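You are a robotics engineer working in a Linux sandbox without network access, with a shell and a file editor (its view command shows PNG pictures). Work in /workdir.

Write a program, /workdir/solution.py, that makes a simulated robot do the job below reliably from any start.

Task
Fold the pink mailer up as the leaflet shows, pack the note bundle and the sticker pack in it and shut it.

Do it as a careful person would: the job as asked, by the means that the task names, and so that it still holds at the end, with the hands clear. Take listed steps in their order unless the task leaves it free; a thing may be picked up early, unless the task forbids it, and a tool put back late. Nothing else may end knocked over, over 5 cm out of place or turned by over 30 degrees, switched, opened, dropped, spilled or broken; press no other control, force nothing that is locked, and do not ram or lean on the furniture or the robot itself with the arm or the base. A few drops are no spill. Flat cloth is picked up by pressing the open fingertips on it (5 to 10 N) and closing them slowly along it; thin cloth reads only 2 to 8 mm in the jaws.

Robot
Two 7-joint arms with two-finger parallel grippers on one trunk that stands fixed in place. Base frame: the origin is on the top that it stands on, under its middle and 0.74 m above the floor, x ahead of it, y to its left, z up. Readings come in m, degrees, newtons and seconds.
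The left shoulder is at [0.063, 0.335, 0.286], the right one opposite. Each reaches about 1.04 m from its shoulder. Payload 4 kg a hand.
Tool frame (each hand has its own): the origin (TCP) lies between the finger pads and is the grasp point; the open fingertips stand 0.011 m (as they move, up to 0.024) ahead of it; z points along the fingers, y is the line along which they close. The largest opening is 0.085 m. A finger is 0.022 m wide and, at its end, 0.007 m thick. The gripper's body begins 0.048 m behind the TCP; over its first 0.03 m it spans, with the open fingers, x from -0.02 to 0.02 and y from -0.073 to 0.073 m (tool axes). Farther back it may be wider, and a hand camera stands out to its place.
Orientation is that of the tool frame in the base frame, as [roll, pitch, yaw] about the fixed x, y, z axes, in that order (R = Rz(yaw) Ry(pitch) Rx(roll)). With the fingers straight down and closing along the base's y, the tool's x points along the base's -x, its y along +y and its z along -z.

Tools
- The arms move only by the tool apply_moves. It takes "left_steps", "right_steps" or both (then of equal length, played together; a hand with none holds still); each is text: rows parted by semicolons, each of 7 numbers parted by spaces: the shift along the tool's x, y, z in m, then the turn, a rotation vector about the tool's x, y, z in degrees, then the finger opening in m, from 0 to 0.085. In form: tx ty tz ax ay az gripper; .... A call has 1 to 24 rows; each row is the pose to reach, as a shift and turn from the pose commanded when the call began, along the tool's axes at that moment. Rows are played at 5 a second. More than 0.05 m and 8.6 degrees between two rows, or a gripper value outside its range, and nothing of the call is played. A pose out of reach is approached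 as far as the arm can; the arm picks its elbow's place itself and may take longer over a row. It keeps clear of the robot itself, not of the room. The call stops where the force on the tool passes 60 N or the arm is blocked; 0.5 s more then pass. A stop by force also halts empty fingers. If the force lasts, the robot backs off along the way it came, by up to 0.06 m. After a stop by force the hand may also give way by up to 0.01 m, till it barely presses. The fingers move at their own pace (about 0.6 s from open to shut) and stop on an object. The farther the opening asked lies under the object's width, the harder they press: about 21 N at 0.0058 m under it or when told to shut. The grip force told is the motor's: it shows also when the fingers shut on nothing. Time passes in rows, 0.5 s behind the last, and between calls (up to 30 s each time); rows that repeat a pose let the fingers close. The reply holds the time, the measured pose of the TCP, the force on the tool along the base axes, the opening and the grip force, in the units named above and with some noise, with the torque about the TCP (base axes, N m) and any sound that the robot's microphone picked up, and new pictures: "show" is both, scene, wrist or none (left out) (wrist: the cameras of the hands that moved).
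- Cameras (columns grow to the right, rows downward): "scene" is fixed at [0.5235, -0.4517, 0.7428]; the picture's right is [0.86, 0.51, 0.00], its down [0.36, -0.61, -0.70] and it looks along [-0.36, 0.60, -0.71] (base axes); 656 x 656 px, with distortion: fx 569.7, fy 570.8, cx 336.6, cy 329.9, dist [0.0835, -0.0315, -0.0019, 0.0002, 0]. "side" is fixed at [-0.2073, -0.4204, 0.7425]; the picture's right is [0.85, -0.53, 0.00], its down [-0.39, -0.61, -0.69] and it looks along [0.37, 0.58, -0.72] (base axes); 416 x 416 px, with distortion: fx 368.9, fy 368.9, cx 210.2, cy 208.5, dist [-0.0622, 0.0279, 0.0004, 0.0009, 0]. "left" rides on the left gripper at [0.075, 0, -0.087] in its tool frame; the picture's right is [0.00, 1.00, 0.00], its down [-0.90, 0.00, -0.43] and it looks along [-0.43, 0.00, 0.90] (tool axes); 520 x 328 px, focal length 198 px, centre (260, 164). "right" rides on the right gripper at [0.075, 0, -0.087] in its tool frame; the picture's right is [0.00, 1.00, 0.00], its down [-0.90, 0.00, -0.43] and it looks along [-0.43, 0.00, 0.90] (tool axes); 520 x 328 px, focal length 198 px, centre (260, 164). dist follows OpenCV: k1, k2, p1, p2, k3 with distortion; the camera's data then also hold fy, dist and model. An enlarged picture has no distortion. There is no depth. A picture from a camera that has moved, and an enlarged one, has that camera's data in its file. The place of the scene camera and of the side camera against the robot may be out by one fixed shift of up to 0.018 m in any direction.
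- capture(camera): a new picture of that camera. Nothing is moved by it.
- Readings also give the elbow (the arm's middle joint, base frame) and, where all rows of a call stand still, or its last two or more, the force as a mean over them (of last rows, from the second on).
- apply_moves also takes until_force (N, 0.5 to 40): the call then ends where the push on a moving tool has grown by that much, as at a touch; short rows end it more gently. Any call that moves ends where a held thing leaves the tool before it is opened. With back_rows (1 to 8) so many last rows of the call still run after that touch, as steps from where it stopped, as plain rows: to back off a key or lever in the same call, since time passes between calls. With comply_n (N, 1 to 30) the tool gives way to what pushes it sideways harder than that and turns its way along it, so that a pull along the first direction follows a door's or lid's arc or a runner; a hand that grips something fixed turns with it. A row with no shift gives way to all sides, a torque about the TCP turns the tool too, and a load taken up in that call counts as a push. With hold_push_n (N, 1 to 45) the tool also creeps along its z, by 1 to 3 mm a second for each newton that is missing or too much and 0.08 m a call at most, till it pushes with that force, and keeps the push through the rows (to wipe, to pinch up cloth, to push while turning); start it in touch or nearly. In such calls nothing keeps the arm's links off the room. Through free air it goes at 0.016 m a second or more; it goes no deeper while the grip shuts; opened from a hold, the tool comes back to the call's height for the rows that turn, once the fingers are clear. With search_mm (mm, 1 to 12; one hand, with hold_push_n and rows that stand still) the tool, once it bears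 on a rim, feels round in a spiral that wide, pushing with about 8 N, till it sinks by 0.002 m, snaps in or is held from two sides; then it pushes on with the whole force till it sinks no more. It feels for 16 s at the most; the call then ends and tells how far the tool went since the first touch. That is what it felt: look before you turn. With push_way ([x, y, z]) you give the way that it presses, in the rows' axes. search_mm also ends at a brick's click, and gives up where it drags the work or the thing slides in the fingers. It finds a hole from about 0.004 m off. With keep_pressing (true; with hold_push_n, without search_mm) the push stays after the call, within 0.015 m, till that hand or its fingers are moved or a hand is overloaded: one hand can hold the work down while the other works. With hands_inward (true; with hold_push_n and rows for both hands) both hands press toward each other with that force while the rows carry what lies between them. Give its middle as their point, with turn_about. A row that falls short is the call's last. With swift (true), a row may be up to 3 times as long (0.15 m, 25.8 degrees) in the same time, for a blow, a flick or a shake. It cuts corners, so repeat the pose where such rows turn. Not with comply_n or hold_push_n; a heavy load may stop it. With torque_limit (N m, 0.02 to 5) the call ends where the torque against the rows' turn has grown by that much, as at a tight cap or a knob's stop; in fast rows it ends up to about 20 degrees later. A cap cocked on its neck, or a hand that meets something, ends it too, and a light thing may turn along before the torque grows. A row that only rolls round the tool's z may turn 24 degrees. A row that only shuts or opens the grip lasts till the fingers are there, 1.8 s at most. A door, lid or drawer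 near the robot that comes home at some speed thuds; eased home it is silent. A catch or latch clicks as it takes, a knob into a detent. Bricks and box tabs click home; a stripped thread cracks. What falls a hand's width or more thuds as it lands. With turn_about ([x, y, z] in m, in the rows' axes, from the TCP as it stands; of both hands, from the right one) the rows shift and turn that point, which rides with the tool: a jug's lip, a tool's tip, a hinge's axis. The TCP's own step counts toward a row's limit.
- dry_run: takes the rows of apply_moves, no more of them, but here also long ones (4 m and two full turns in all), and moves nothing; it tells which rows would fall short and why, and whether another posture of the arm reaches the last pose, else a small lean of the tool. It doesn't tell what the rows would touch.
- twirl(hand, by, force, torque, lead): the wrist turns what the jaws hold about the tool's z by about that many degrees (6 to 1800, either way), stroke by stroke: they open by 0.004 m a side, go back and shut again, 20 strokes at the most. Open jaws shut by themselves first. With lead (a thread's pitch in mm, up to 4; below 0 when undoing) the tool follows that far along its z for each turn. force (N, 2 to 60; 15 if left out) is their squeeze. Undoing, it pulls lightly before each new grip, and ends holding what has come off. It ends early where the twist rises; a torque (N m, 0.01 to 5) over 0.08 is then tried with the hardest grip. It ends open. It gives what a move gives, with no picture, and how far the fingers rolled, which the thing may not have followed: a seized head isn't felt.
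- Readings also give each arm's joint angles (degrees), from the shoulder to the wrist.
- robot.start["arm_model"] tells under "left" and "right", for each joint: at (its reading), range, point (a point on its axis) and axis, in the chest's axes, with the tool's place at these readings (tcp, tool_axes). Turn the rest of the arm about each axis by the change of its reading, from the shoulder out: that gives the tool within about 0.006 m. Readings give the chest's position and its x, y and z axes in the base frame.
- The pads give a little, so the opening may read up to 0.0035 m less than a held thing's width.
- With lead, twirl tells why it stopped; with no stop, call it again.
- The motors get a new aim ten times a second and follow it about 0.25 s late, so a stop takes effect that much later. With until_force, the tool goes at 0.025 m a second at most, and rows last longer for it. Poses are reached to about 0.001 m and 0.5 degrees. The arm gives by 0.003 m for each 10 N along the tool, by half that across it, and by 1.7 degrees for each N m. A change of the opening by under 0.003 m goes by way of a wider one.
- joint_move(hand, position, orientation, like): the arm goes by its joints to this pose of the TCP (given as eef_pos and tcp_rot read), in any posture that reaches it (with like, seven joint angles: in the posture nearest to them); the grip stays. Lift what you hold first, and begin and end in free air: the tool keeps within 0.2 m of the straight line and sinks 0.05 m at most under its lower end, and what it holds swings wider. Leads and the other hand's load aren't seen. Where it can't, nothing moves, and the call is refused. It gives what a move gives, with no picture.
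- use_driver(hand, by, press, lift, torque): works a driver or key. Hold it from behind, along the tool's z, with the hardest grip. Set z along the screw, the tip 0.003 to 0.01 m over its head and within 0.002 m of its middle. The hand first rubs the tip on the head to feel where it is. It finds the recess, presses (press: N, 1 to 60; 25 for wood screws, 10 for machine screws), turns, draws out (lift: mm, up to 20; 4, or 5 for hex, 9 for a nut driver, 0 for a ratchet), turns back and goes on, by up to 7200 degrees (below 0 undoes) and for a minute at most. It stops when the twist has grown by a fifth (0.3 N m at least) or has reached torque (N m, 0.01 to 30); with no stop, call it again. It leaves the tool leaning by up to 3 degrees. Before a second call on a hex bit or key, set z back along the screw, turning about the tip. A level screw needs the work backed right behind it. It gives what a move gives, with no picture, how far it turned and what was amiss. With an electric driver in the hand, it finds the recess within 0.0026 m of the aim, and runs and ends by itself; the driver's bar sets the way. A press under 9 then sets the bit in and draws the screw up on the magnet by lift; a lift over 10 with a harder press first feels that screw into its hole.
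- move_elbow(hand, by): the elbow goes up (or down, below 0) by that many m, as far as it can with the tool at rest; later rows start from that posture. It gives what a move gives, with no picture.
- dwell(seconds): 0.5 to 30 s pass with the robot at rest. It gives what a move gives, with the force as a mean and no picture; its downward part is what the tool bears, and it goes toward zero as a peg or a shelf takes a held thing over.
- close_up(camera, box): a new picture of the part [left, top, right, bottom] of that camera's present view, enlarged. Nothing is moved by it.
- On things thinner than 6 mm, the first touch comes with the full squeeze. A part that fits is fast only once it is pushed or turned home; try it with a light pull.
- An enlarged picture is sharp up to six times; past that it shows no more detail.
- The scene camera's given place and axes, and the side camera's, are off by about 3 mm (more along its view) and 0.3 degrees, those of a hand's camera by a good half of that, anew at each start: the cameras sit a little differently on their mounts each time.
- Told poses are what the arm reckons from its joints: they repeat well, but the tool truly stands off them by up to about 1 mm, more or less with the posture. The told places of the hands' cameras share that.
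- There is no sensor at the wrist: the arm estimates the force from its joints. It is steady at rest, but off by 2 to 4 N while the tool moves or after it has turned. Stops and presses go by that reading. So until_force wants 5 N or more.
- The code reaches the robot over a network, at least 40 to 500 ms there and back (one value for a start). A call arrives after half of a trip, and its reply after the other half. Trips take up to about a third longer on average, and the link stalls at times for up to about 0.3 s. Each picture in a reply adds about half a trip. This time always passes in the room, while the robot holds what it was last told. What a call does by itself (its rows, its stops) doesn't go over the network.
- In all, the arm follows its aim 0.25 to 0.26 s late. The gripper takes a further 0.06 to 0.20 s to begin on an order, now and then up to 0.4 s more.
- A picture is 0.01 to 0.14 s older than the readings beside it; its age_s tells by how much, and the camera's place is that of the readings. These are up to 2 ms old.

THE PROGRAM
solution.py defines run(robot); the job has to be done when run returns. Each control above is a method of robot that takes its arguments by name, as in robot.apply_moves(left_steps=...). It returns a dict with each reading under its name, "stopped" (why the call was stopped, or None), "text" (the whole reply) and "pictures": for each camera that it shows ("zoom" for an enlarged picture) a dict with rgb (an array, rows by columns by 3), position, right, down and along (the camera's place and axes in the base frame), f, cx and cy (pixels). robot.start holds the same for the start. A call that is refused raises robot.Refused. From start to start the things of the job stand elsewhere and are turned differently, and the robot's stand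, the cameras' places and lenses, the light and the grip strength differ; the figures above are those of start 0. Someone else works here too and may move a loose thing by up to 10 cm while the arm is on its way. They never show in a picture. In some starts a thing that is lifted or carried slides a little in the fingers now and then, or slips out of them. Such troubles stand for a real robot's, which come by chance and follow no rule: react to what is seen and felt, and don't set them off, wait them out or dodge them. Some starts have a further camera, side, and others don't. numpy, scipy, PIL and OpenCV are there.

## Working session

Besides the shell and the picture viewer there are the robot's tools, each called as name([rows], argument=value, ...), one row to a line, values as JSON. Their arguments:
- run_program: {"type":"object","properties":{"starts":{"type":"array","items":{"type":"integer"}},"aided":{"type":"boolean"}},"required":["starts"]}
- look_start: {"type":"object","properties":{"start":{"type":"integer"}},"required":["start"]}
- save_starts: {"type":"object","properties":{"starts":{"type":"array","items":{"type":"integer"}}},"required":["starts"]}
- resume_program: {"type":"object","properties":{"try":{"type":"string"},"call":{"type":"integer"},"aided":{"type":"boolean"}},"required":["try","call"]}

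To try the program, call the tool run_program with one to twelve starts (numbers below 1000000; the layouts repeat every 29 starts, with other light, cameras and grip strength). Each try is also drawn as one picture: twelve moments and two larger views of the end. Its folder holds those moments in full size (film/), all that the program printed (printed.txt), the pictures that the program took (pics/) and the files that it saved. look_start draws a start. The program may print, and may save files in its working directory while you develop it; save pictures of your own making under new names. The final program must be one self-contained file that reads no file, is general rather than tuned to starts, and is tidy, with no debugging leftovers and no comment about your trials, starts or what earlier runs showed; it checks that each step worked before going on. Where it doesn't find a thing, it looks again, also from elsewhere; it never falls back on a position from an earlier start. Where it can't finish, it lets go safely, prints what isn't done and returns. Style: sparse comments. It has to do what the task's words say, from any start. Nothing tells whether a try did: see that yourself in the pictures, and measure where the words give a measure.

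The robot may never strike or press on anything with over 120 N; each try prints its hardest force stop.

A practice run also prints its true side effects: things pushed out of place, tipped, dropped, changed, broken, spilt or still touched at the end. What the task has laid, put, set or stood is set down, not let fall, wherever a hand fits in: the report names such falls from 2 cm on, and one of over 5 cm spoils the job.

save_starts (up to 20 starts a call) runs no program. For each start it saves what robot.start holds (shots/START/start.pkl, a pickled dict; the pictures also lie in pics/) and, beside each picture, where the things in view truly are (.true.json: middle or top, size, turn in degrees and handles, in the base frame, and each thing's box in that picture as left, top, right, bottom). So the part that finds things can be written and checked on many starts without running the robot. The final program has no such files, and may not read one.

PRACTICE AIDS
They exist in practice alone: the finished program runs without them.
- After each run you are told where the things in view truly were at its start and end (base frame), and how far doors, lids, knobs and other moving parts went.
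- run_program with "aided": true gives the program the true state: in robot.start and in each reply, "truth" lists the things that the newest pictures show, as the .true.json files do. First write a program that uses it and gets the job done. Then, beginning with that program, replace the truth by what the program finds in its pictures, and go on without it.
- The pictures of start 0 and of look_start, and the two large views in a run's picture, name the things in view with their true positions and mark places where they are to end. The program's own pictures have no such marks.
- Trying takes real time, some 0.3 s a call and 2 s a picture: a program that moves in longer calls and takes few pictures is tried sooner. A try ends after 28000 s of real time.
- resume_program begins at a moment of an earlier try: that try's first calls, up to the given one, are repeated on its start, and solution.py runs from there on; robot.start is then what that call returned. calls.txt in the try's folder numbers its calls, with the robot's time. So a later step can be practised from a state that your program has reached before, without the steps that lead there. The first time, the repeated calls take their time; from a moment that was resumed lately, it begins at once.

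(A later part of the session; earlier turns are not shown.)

View /workdir/tmp/m.png

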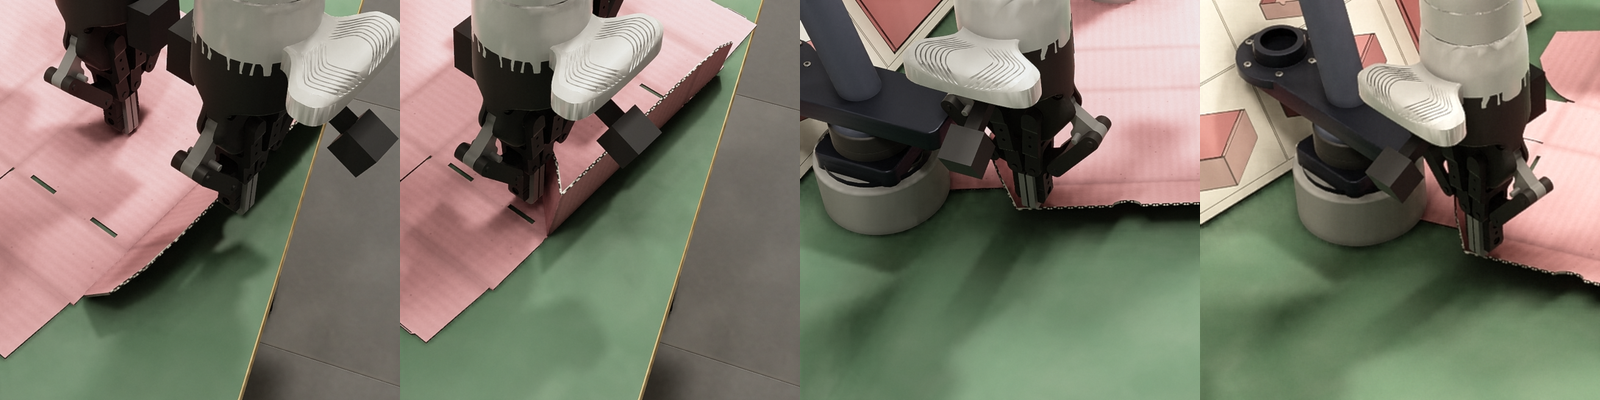

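```bash
cd /workdir && ls -R . | grep -v '\.png\|\.json' | head -100
```

```text
.:
exp
mk.sh
pics
runs
shots
solution.py
src
start0
tmp

./exp:
e1.py
e2.py
e3.py
e4.py
e5.py

./pics:

./runs:
003_start8
004_start6
005_start6
006_start6
007_start6
008_start6
009_start6
010_start14
010_start3
010_start9
011_start6

./runs/003_start8:
calls.txt
film
pics
printed.txt
solution.py

./runs/003_start8/film:

./runs/003_start8/pics:

./runs/004_start6:
film
log.txt
pics
printed.txt
solution.py

./runs/004_start6/film:

./runs/004_start6/pics:

./runs/005_start6:
calls.txt
film
log.txt
pics
printed.txt
solution.py

./runs/005_start6/film:

./runs/005_start6/pics:

./runs/006_start6:
calls.txt
film
log.txt
pics
printed.txt
solution.py

./runs/006_start6/film:

./runs/006_start6/pics:

./runs/007_start6:
calls.txt
film
log.txt
pics
printed.txt
solution.py

./runs/007_start6/film:

./runs/007_start6/pics:

./runs/008_start6:
calls.txt
film
log.txt
pics
printed.txt
solution.py
```

```bash
cd /workdir && cat src/base.py && cat src/dev.py && cat exp/e5.py && cat mk.sh tmp/last.sh tmp/rect.py
```

```text
import numpy as np
import cv2
from scipy.spatial.transform import Rotation as Rot

HANDS = ('left', 'right')
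X, Y, Z = np.eye(3)
OPEN = 0.085
CAM_AT = np.array([0.075, 0.0, -0.087])
CAM_AXES = np.array([[0, 1, 0], [-0.902, 0, -0.431], [-0.431, 0, 0.902]]).T


def unit(v):
    v = np.asarray(v, float)
    return v / np.linalg.norm(v)


def rot(axis, deg):
    x, y, z = unit(axis)
    a = np.radians(deg)
    k = np.array([[0, -z, y], [z, 0, -x], [-y, x, 0]])
    return np.eye(3) + np.sin(a) * k + (1 - np.cos(a)) * k @ k


def tip_ahead(width):
    """How far the fingertips stand ahead of the TCP at this opening."""
    return float(np.sqrt(0.0571 ** 2 - (width / 2 - 0.0053) ** 2) - 0.0326)


def axes(z, y):
    z = unit(z)
    y = unit(y - z * np.dot(y, z))
    return np.array([np.cross(y, z), y, z]).T


def camera_pose(place, along, right):
    along = unit(along)
    right = unit(right - along * np.dot(right, along))
    R = Rot.from_matrix(np.array([right, np.cross(along, right), along]).T @ CAM_AXES.T).as_matrix()
    return np.asarray(place) - R @ CAM_AT, R


UPPER, FORE, WRIST = 0.4208, 0.3143, 0.3095
LIMITS = np.array([[-175, 175], [-126, 126], [-175, 175], [2, 145], [-175, 175], [-117, 117], [-175, 175]], float)
SIGN = {'left': 1, 'right': -1}
SWIVELS = np.arange(-100.0, 101.0, 10.0)


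def shoulder(hand):
    return np.array([0.06, 0.33 * SIGN[hand], 0.2857])


def wrap(deg):
    return (np.asarray(deg) + 180) % 360 - 180


def postures(hand, p, R, swivels=SWIVELS):
    """Joint angles [wrist branch, swivel, joint] and elbows for a tool pose, or None."""
    s = SIGN[hand]
    w = p - WRIST * R[:, 2] - shoulder(hand)
    d = np.linalg.norm(w)
    if not 0.15 < d < UPPER + FORE - 0.002:
        return None
    n = w / d
    up = unit(Z - n * n[2] + 1e-9)
    along = (UPPER ** 2 - FORE ** 2 + d * d) / (2 * d)
    a = np.radians(np.asarray(swivels, float))[:, None]
    elbow = along * n + np.sqrt(UPPER ** 2 - along ** 2) * (np.cos(a) * up + s * np.sin(a) * np.cross(up, n))
    u, f = elbow / UPPER, (w - elbow) / FORE
    a1 = np.arctan2(u[:, 1], u[:, 0])
    a4 = np.cross(u, f)
    a4 /= np.linalg.norm(a4, axis=1)[:, None]
    a2 = np.stack([-np.sin(a1), np.cos(a1), 0 * a1], 1)
    flip = np.where((a2 * a4).sum(1) < 0, -1.0, 1.0)
    a2 *= flip[:, None]

    def turn(v0, v1, about):
        return np.degrees(np.arctan2((np.cross(v0, v1) * about).sum(-1), (v0 * v1).sum(-1)))

    out = []
    for branch in (1, -1):
        a6 = branch * np.cross(f, R[:, 2]) + 1e-9
        a6 /= np.linalg.norm(a6, axis=1)[:, None]
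        out.append(np.stack([-s * turn(Y, a2, Z), turn(Z, u, a2), s * turn(a2, a4, u), turn(u, f, a4),
                             s * turn(a4, a6, f), turn(f, R[:, 2], a6), s * turn(a6, -R[:, 1], R[:, 2])], 1))
    return np.array(out), elbow + shoulder(hand)


def slack(q):
    return np.minimum(q - LIMITS[:, 0], LIMITS[:, 1] - q).min(-1)
import pickle, json
from PIL import Image
np.set_printoptions(precision=4,suppress=True,linewidth=200)
LOG=open('log.txt','w')
def log(*a):
    print(*a,file=LOG); LOG.flush()
class Dev:
    def __init__(s,robot):
        s.robot=robot; s.r=robot.start; s.cmd={}; s.g={}; s.T={}
        s.note(s.r)
        for h in HANDS: s.cmd[h]=s.pose(h); s.g[h]=min(OPEN,max(0,s.r[h+'_width']))
    def note(s,r):
        if 'left_eef_pos' in r: s.r=r
        s.last=r
        for t in r.get('truth',[]): s.T[t['name'].replace('pink mailer ','')]=t
        return r
    def pose(s,h): return np.array(s.r[h+'_eef_pos']),Rot.from_euler('xyz',s.r[h+'_tcp_rot'],degrees=True).as_matrix()
    def F(s,h): return np.array(s.r[h+'_wrist_force'])
    def jm(s,h,p,R,g=None,like=None,sw=10,br=1):
        if like is None:
            q,e=postures(h,np.array(p),R); sc=np.minimum(slack(q),35)-0.25*np.abs(SWIVELS-sw)-np.array([0,15])[:,None]*br+np.minimum(np.abs(q[...,5]),25)
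            like=q.reshape(-1,7)[sc.argmax()]
        kw=dict(like=[float(x) for x in like])
        s.note(s.robot.joint_move(hand=h,position=[float(v) for v in p],orientation=[float(v) for v in Rot.from_matrix(R).as_euler('xyz',degrees=True)],**kw)); s.cmd[h]=(np.array(p),R); log('jm',h,np.round(like),s.r[h+'_joint angles'])
    def go(s,left=None,right=None,v=0.04,w=8,sync=(),hold=0,**kw):
        paths={h:(x if isinstance(x,list) else [x]) for h,x in (('left',left),('right',right)) if x is not None}
        for h in sync: s.cmd[h]=s.pose(h)
        n=max(len(x) for x in paths.values()); rows={h:[] for h in paths}; cur={h:(*s.cmd[h],s.g[h]) for h in paths}
        for i in range(n):
            nxt={}; m=1
            for h,x in paths.items():
                t=x[min(i,len(x)-1)]; t=(np.array(t[0],float),t[1],t[2] if len(t)>2 else cur[h][2]); nxt[h]=t
                m=max(m,int(np.ceil(np.linalg.norm(t[0]-cur[h][0])/v)),int(np.ceil(np.degrees(Rot.from_matrix(cur[h][1].T@t[1]).magnitude())/w)))
            for h in paths:
                a,b=cur[h],nxt[h]; rv=Rot.from_matrix(a[1].T@b[1]).as_rotvec()
                for k in range(1,m+1):
                    f=k/m; rows[h].append((a[0]+f*(b[0]-a[0]),a[1]@Rot.from_rotvec(f*rv).as_matrix(),a[2]+f*(b[2]-a[2])))
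            cur=nxt
        for h in rows: rows[h]+=[rows[h][-1]]*hold
        N=len(next(iter(rows.values())))
        for i in range(0,N,24):
            args={}
            for h in rows:
                p0,R0=s.cmd[h]
                args[h+'_steps']='; '.join(' '.join('%.5f'%x for x in (*(R0.T@(p-p0)),*Rot.from_matrix(R0.T@R).as_rotvec(degrees=True),g)) for p,R,g in rows[h][i:i+24])
            r=s.note(s.robot.apply_moves(**args,**kw))
            for h in rows:
                p,R,g=rows[h][i:i+24][-1]; s.cmd[h]=(p,R); s.g[h]=g
            extra=[l for l in r['text'].split('\n') if not l.startswith(('left_','right_','chest','time_s','left joints allow','right joints allow'))]
            if extra: log('   >>',extra)
            if r['stopped'] or 'hold_push_n' in kw:
                for h in rows: s.cmd[h]=s.pose(h)
            if r['stopped']: break
        return r
    def tip(s,h):
        p,R=s.pose(h); return p+R[:,2]*tip_ahead(s.r[h+'_width'])
    def frame(s):
        t=s.T['pink mailer']; return np.array([*t['centre'][:2],0]),rot(Z,t['yaw'])
    def st(s,tag,hands=HANDS):
        ang={''.join(w[0] for w in t['name'].split()[2:]):t['now'] for t in s.last.get('truth',[]) if 'now' in t and abs(t['now'])>0.4}
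        m=s.T.get('pink mailer',{})
        log(tag,'t%.0f'%s.r['time_s'],*[f"{h[0]} {np.round(s.tip(h)*1000,1)} F{s.F(h)} w{s.r[h+'_width']*1000:.1f}" for h in hands],m.get('centre'),m.get('yaw'),m.get('tilt'),ang)
    def shot(s,cam,at=None,size=0.15):
        if at is None: return s.note(s.robot.capture(camera=cam))['pictures'][cam]
        if cam in HANDS:
            p,R=s.pose(cam); A=R@CAM_AXES; c=dict(position=p+R@CAM_AT,right=A[:,0],down=A[:,1],along=A[:,2],f=197.8,cx=260,cy=164); W,H=520,328
        else:
            if not hasattr(s,'cams'): s.cams=dict(s.robot.start.get('pictures') or {})
            if cam not in s.cams: s.cams[cam]=s.shot(cam)
            c=s.cams[cam]; H,W=c['rgb'].shape[:2]
        d=np.array(at)-c['position']; z=d@c['along']; u=c['f']*(d@c['right'])/z+c['cx']; v=c['f']*(d@c['down'])/z+c['cy']; r=c['f']*size/z
        return s.note(s.robot.close_up(camera=cam,box=[int(max(0,u-r)),int(max(0,v-r)),int(min(W,u+r)),int(min(H,v+r))]))['pictures']['zoom']
def at_tip(tip,R,g=0.0): return (np.array(tip)-R[:,2]*tip_ahead(g),R,g)
def run(robot):
    d=Dev(robot)
    c,M=d.frame(); ex,ey=M[:,0],M[:,1]
    W=lambda x,y,z: c+M@np.array([x,y,z])/1000
    RL=rot(ex,-8)@axes(-Z,ex)
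    if RL[:,0]@ey<0: RL=RL@rot(Z,180)
    RR=axes(-Z,ex)
    if RR[:,0]@ey>0: RR=RR@rot(Z,180)
    x=-30
    d.jm('right',*at_tip(W(x,-130,100),RR))
    d.jm('left',*at_tip(W(0,22,100),RL))
    d.go(left=at_tip(W(0,22,8),RL,0),right=at_tip(W(x,-130,8),RR),sync=HANDS,hold=3); d.st('over')
    d.go(left=d.cmd['left'],hold=8,hold_push_n=30,keep_pressing=True); d.st('press')
    d.go(right=at_tip(W(x,-128,-0.8),RR))
    def arc(a,r): return at_tip(W(x,-56-11-r*np.cos(np.radians(a)),r*np.sin(np.radians(a))),RR)
    d.go(right=[at_tip(W(x,-119,-0.8),RR)]*2+[arc(a,52) for a in (5,10,20,30,40,50)],v=0.005); d.shot('scene',W(0,-50,0),0.15); d.st('a50')
    def arc2(a,r,t): return at_tip(W(x,-56-r*np.cos(np.radians(a))-11*np.cos(np.radians(t)),max(2,r*np.sin(np.radians(a))-11*np.sin(np.radians(t)))),rot(ex,t)@RR)
    d.go(right=[at_tip(W(x,-128,40),RR),at_tip(W(x,-128,2),RR),at_tip(W(x,-119,2),RR)],v=0.02); d.st('under',['right'])
    d.go(right=[arc2(b,42,min(30,b/3)) for b in range(30,141,10)],hold=20); d.st('a140',['right'])
    d.go(right=[arc2(b,42,min(30,b/3)) for b in range(140,50,-20)]+[at_tip(W(x,-100,70),RR),at_tip(W(-65,-35,70),RR)]); d.st('rel',['right'])
    R2=rot(ey,-12)@RR
    d.go(right=at_tip(W(-65,-35,42),R2))
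    for y in (-56,-63,-72):
        d.go(right=at_tip(W(-65,y,42),R2),v=0.01,hold=15); d.st('out',['right'])
        d.go(right=at_tip(W(-65,-38,42),R2),v=0.01); d.st('rel',['right'])
    d.go(right=[at_tip(W(-65,-38,70),R2),at_tip(W(-125,-95,70),R2),at_tip(W(-125,-95,12),R2)])
    d.go(left=[at_tip(W(0,22,20),RL),at_tip(W(65,22,8),rot(ey,10)@RL)],sync=['left'])
    d.go(left=d.cmd['left'],hold=8,hold_push_n=30,keep_pressing=True); d.st('press')
    def ear(a,r=38):
        a=np.radians(a); return at_tip(W(-83.5-r*np.cos(a)-7*np.sin(a),-58+r*np.sin(a)-11*np.cos(a)*1.2,12),RR)
    d.go(right=[ear(a) for a in range(0,91,15)]); d.st('ear90',['right'])
    d.go(right=[ear(a) for a in range(105,151,15)]); d.st('ear150',['right'])
    d.go(right=ear(150),hold=12); d.shot('scene',W(0,-50,0),0.15); d.st('ear150',['right'])
    d.go(right=[ear(a) for a in range(135,30,-25)]+[at_tip(W(-125,-60,90),RR)]); d.st('rel',['right'])
    d.go(left=[at_tip(W(65,22,100),RL),at_tip([0.3,0.2,0.2],RL)],right=at_tip(W(-35,-60,90),RR,0.05),sync=['left'])
    d.go(right=[at_tip(W(-35,-60,28),RR,0.05),at_tip(W(-35,-56,28),RR,0)],hold=5); d.st('grip',['right'])
    p,R=d.cmd['right']
    def mv(dx,a): return (c+dx+rot(Z,a)@(p-c),rot(Z,a)@R)
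    d.go(right=mv(np.array([-0.06,0,0]),-40)); d.st('turn',['right'])
    d.go(right=mv(np.array([-0.08,0.04,0]),-69)); d.st('turn',['right'])
    d.go(right=mv(np.array([-0.115,0.04,0]),-69),v=0.005,until_force=12); d.shot('scene',[0.1,0,0.05],0.15); d.st('post',['right'])
    d.shot('side',[0.05,0,0.05],0.15)
    d.go(right=mv(np.array([-0.06,0,0]),-40)); d.go(right=(*d.cmd['right'],0.03),hold=4); p,R=d.cmd['right']; d.go(right=(p+0.1*Z,R))
    RA=axes(-Z,-Y)
    d.jm('right',[0.25,-0.12,0.16],RA); d.jm('left',[0.25,0.12,0.16],RA)
    for y in (0.085,0.078,0.072,0.066):
        d.go(left=([0.25,y,0.16],RA,0),right=([0.25,-y,0.16],RA,0),hold=3); d.st('near')
#!/bin/bash
cat src/base.py src/dev.py "$@" > solution.py
#!/bin/bash
# log of the newest run and a montage of its pictures
cd /workdir; R=$(ls -d runs/* | tail -1); echo $R; cat $R/log.txt 2>/dev/null | cut -c1-${W:-330}
F=$(ls $R/pics/*.png | grep -v /000_ | tail -${3:-12}); [ -n "$F" ] && python3 tmp/mont.py tmp/m.png ${1:-4} ${2:-400} $F
import json,numpy as np,cv2
def load(p):
    c=json.load(open(p+'.json')); c['rgb']=cv2.imread(p+'.png')[:,:,::-1].copy()
    for k in ('position','right','down','along'): c[k]=np.array(c[k])
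    return c
def proj(c,P):
    d=P-c['position']; z=d@c['along']; x=d@c['right']/z; y=d@c['down']/z
    if 'dist' in c:
        k1,k2,p1,p2,k3=c['dist']; r=x*x+y*y; s=1+k1*r+k2*r*r+k3*r**3
        x,y=x*s+2*p1*x*y+p2*(r+2*x*x),y*s+p1*(r+2*y*y)+2*p2*x*y
    return np.stack([c['f']*x+c['cx'],c.get('fy',c['f'])*y+c['cy']],-1)
```

View /workdir/start0/pics/000_scene.png

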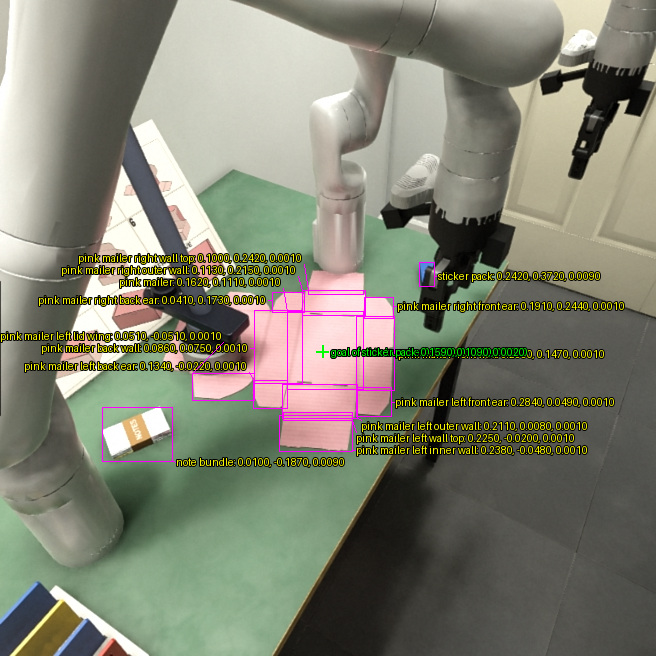

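```bash
cd /workdir && ls tmp runs/011_start6 runs/011_start6/pics; cat shots/0/pics/000_scene.true.json | head -80; cat runs/011_start6/log.txt | cut -c1-260
```

```text
runs/011_start6:
calls.txt
film
film.png
log.txt
pics
printed.txt
solution.py

runs/011_start6/pics:
000_left.json
000_left.png
000_right.json
000_right.png
000_scene.json
000_scene.png
000_side.json
000_side.png
010_zoom.json
010_zoom.png
035_zoom.json
035_zoom.png
044_zoom.json
044_zoom.png
045_zoom.json
045_zoom.png

tmp:
k.py
last.sh
m.png
mont.py
rect.py
top.py
{"time_s": 0.0, "things": [{"name": "pink mailer", "centre": [0.162, 0.111, 0.001], "size": [0.171, 0.112, 0.002], "yaw": 115.0, "tilt": 0, "foot_top_z": [0.0, 0.002], "box": [287, 311, 363, 389]}, {"name": "note bundle", "centre": [0.01, -0.187, 0.009], "size": [0.086, 0.049, 0.017], "yaw": 61.0, "tilt": 0, "foot_top_z": [0.0, 0.017], "box": [102, 407, 172, 461]}, {"name": "pink mailer inside", "top": [0.159, 0.109, 0.002], "size": [0.132, 0.086], "yaw": 115.0}, {"name": "sticker pack", "centre": [0.242, 0.372, 0.009], "size": [0.06, 0.044, 0.017], "yaw": 120.0, "tilt": 0, "foot_top_z": [0.0, 0.017], "box": [419, 262, 434, 286]}, {"name": "pink mailer left front ear", "centre": [0.284, 0.049, 0.001], "handles": [[0.288, 0.03, 0.001]], "moves": "turns", "axis": [-0.9, -0.43, 0.0], "pivot": [0.275, 0.072, 0.001], "now": -0.0, "shut_open": [90.0, 0.0], "box": [356, 387, 391, 416]}, {"name": "pink mailer front wall", "centre": [0.238, 0.147, 0.001], "moves": "turns", "axis": [0.43, -0.9, 0.0], "pivot": [0.213, 0.135, 0.001], "now": 0.0, "shut_open": [90.0, 0.0], "box": [356, 316, 394, 390]}, {"name": "pink mailer left outer wall", "centre": [0.211, 0.008, 0.001], "moves": "turns", "axis": [-0.9, -0.43, 0.0], "pivot": [0.199, 0.034, 0.001], "now":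 -0.0, "shut_open": [90.0, 0.0], "box": [282, 384, 357, 418]}, {"name": "pink mailer left wall top", "centre": [0.225, -0.02, 0.001], "moves": "turns", "axis": [-0.9, -0.43, 0.0], "pivot": [0.223, -0.018, 0.001], "now": 0.0, "shut_open": [90.0, 0.0], "box": [283, 412, 352, 420]}, {"name": "pink mailer left inner wall", "centre": [0.238, -0.048, 0.001], "handles": [[0.246, -0.066, 0.001]], "moves": "turns", "axis": [-0.9, -0.43, 0.0], "pivot": [0.226, -0.022, 0.001], "now": 0.0, "shut_open": [90.0, 0.0], "box": [279, 415, 352, 451]}, {"name": "pink mailer right front ear", "centre": [0.191, 0.244, 0.001], "handles": [[0.179, 0.26, 0.001]], "moves": "turns", "axis": [0.9, 0.43, 0.0], "pivot": [0.203, 0.223, 0.001], "now": -0.0, "shut_open": [90.0, 0.0], "box": [364, 297, 393, 318]}, {"name": "pink mailer left back ear", "centre": [0.134, -0.022, 0.001], "handles": [[0.146, -0.038, 0.001]], "moves": "turns", "axis": [-0.9, -0.43, 0.0], "pivot": [0.121, -0.001, 0.001], "now": 0.0, "shut_open": [90.0, 0.0], "box": [253, 380, 287, 408]}, {"name": "pink mailer back wall", "centre": [0.086, 0.075, 0.001], "moves": "turns", "axis": [-0.43, 0.9, 0.0], "pivot": [0.112, 0.087, 0.001], "now": -0.0, "shut_open": [90.0, 0.0], "box": [254, 310, 302, 383]}, {"name": "pink mailer right outer wall", "centre": [0.113, 0.215, 0.001], "moves": "turns", "axis": [0.9, 0.43, 0.0], "pivot": [0.126, 0.189, 0.001], "now": -0.0, "shut_open": [90.0, 0.0], "box": [302, 290, 365, 315]}, {"name": "pink mailer right wall top", "centre": [0.1, 0.242, 0.001], "moves": "turns", "axis": [0.9, 0.43, 0.0], "pivot": [0.101, 0.24, 0.001], "now": 0.0, "shut_open": [90.0, 0.0], "box": [308, 290, 363, 294]}, {"name": "pink mailer left lid wing", "centre": [0.051, -0.051, 0.001], "handles": [[0.049, -0.074, 0.001]],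 "moves": "turns", "axis": [-0.9, -0.43, 0.0], "pivot": [0.045, -0.03, 0.001], "now": 0.0, "shut_open": [90.0, 0.0], "box": [192, 373, 254, 400]}, {"name": "pink mailer right back ear", "centre": [0.041, 0.173, 0.001], "handles": [[0.036, 0.192, 0.001]], "moves": "turns", "axis": [0.9, 0.43, 0.0], "pivot": [0.05, 0.15, 0.001], "now": 0.0, "shut_open": [90.0, 0.0], "box": [272, 292, 304, 312]}]}jm right [ 27.  30. -19. 105.  13.  47. -73.] [28.4, 30.7, -16.5, 104.4, 11.4, 46.6, -71.4]
jm left [ 40.  21. -27. 125.  27.  34. 114.] [38.7, 21.7, -28.4, 124.2, 29.2, 33.9, 112.1]
over t17 l [257.4  31.2   8.5] F[-0.1 -1.9 -1.2] w0.0 r [389.9 -52.3   8.3] F[-1.3 -5.2  0.3] w0.0 [0.279, 0.023, 0.001] 69.0 0 {}
press t19 l [258.4  32.    2.4] F[-3.1  4.3 30.9] w0.0 r [390.  -52.3   8.5] F[-1.5 -5.9  0.7] w0.0 [0.279, 0.023, 0.001] 69.0 0 {}
a50 t23 l [258.4  31.9   2.4] F[-2.3  2.8 27.9] w0.0 r [366.1 -42.7  42.6] F[  5.9 -10.3   4. ] w0.0 [0.279, 0.023, 0.001] 69.0 0 {'fw': 49.0}
under t25 r [381.2 -48.4   2.3] F[ 1.2 -7.9 -0.1] w0.0 [0.279, 0.023, 0.001] 69.0 0 {'fw': 20.4}
a140 t33 r [300.6 -17.   22.4] F[ 3.1 -7.   4.7] w0.0 [0.279, 0.023, 0.001] 69.0 0 {'fw': 140.0, 'lfe': -4.8, 'rfe': -4.8}
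rel t35 r [288.5 -50.   70.6] F[ 0.8 -8.1  0.3] w0.0 [0.279, 0.023, 0.001] 69.0 0 {'lfe': -0.9, 'fw': 80.5, 'rfe': -0.9}
out t41 r [308.2 -57.5  42.5] F[ 0.7 -6.9  1.7] w0.0 [0.279, 0.023, 0.001] 69.0 0 {'lfe': -0.9, 'fw': 74.2, 'rfe': -0.9}
rel t42 r [291.4 -51.7  42.5] F[-1.3 -3.7  0.9] w0.0 [0.279, 0.022, 0.001] 69.0 0 {'lfe': -0.9, 'fw': 74.2, 'rfe': -0.9}
out t46 r [314.6 -59.7  42.2] F[-1.3 -6.6  3.1] w0.0 [0.279, 0.022, 0.001] 69.0 0 {'lfe': -0.9, 'fw': 65.9, 'rfe': -0.9}
rel t47 r [291.6 -51.8  42.5] F[-0.6 -5.7  0.2] w0.0 [0.279, 0.022, 0.001] 69.0 0 {'lfe': -0.9, 'fw': 65.9, 'rfe': -0.9}
out t51 r [323.2 -63.3  42.8] F[ 0.8 -6.   1.6] w0.0 [0.279, 0.022, 0.001] 69.0 0 {'lfe': -0.9, 'fw': 56.2, 'rfe': -0.9}
rel t53 r [290.9 -51.5  42.7] F[ 2.5 -6.7  1.4] w0.0 [0.279, 0.022, 0.001] 69.0 0 {'lfe': -0.9, 'fw': 64.0, 'rfe': -0.9}
press t58 l [282.3  86.3   2.5] F[-5.8 -3.5 34.3] w0.0 r [ 323.3 -128.    12.6] F[ 0.  -7.1  0.5] w0.0 [0.286, 0.038, 0.001] 69.0 0 {'lfe': -0.8, 'fw': 64.5, 'rfe': -0.8}
ear90 t60 r [265.  -68.3  12.2] F[ 0.1 -7.7 -0.2] w0.0 [0.287, 0.038, 0.001] 69.0 0 {'lfe': 77.8, 'fw': 90.6, 'rfe': -0.8}
ear150 t62 r [285.6 -37.4  11.7] F[ 1.  -7.3  1.7] w0.0 [0.287, 0.038, 0.001] 69.0 0 {'lfe': 135.2, 'fw': 80.8, 'rfe': -0.8}
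ear150 t65 r [285.4 -37.3  11.8] F[-1.4 -5.4  1.8] w0.0 [0.287, 0.038, 0.001] 69.0 0 {'lfe': 134.4, 'fw': 79.5, 'rfe': -0.8}
rel t67 r [ 290.9 -115.    90.5] F[-0.3 -6.2  1.3] w0.0 [0.287, 0.038, 0.001] 69.0 0 {'fw': 79.0, 'lfe': 75.4, 'rfe': -0.8}
grip t72 r [318.8 -29.7  28.4] F[ 0.2 -7.8  1.3] w0.0 [0.249, 0.076, 0.003] 61.0 2 {'lfe': 65.6, 'fw': 29.7, 'rfe': -0.8, 'bw': -1.6}
   >> ['stopped in row 5 (right hand): the held thing left the tool; the commanded pose is now the measured one']
turn t73 r [240.6 -39.6  28. ] F[ 1.3 -4.4  1. ] w0.0 [0.217, 0.086, 0.002] 40.0 1 {'lfe': 65.6, 'fw': 29.3, 'rfe': -0.8, 'bw': -1.3}
turn t75 r [164.4   7.4  28.4] F[ 3.2 -4.3  1.6] w0.0 [0.176, 0.126, 0.002] 28.0 1 {'lfe': 65.6, 'fw': 29.4, 'rfe': -0.8, 'bw': -1.0}
post t77 r [129.8   7.   28.2] F[-1.9 -0.9  2.2] w0.0 [0.155, 0.124, 0.002] 23.0 1 {'lfe': 65.6, 'fw': 29.2, 'rfe': -0.8, 'bw': -1.0}
jm right [ 11.  12. -43. 128.  12.  44. -62.] [11.5, 13.8, -42.6, 126.9, 13.6, 43.5, -63.2]
jm left [ 11.  12. -43. 128.  12.  44. -62.] [11.8, 13.9, -42.2, 126.7, 13.6, 43.7, -63.1]
near t99 l [249.7  85.  135. ] F[-4.7  2.9  3.2] w0.0 r [249.8 -85.1 135.3] F[-3.4 -3.   0.1] w0.0 [0.178, 0.074, 0.001] 48.0 0 {'rfe': -0.8, 'fw': 49.8, 'lfe': 65.0}
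near t100 l [249.7  77.9 136.2] F[-4.3  3.7  1.9] w0.0 r [250.2 -78.3 135.4] F[-4.8 -1.2 -2.3] w0.0 [0.178, 0.074, 0.001] 48.0 0 {'fw': 49.8, 'rfe': -0.8, 'lfe': 65.0}
near t102 l [250.1  72.1 135.6] F[-3.3  3.6  2.6] w0.0 r [249.8 -72.  135.7] F[-4.  -3.2  1.6] w0.0 [0.178, 0.074, 0.001] 48.0 0 {'fw': 49.8, 'rfe': -0.8, 'lfe': 65.0}
near t103 l [249.6  65.9 135.7] F[-4.2  3.5  2.7] w0.0 r [249.9 -66.2 135.4] F[-3.3 -0.1 -1.2] w0.0 [0.178, 0.074, 0.001] 48.0 0 {'fw': 49.8, 'rfe': -0.8, 'lfe': 65.0}
```

```bash
cd /workdir && cat tmp/mont.py tmp/top.py; python3 tmp/mont.py tmp/m.png 2 600 runs/011_start6/pics/0[134]*_zoom.png
```

```text
import sys
from PIL import Image
def mont(files,out,cols,size=None):
    ims=[Image.open(f).convert('RGB') for f in files]
    if size: ims=[i.resize((size,int(size*i.height/i.width)),Image.LANCZOS) for i in ims]
    w=max(i.width for i in ims);h=max(i.height for i in ims)
    rows=(len(ims)+cols-1)//cols
    M=Image.new('RGB',(w*cols,h*rows))
    for k,i in enumerate(ims): M.paste(i,((k%cols)*w,(k//cols)*h))
    M.save(out)
if __name__=='__main__':
    mont(sys.argv[4:],sys.argv[1],int(sys.argv[2]),int(sys.argv[3]))
import sys; sys.path.insert(0,'/workdir/tmp')
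from rect import *
s=0.35
xs=np.arange(650,-250,-1/s)/1000; ys=np.arange(700,-700,-1/s)/1000
Yy,Xx=np.meshgrid(ys,xs);P=np.stack([Xx,Yy,0*Xx],-1)
outs=[]
for n in range(29):
    out=np.zeros(Xx.shape+(3,),np.uint8)
    for cam in ('side','scene','left','right'):
        c=load(f'/workdir/shots/{n}/pics/000_{cam}'); uv=proj(c,P).astype(np.float32)-0.5;H,W=c['rgb'].shape[:2]
        im=cv2.remap(c['rgb'],uv[...,0],uv[...,1],cv2.INTER_LINEAR); m=(uv[...,0]>0)&(uv[...,0]<W-1)&(uv[...,1]>0)&(uv[...,1]<H-1)&((P-c['position'])@c['along']>0)
        if cam!='side':
            hs=cv2.cvtColor(im,cv2.COLOR_RGB2HSV); m&=(hs[...,1]>45)&(hs[...,2]>50)|(out.sum(-1)==0)
        out[m]=im[m]
    for v in (0,300,400): cv2.line(out,(0,int((650-v)*s)),(1000,int((650-v)*s)),(255,255,0))
    cv2.putText(out,str(n),(5,20),0,0.7,(255,255,255),2); outs.append(out)
outs+=[outs[0]*0]*3
cv2.imwrite('/workdir/tmp/m.png',np.vstack([np.hstack(outs[i:i+4]) for i in range(0,32,4)])[:,:,::-1])
```

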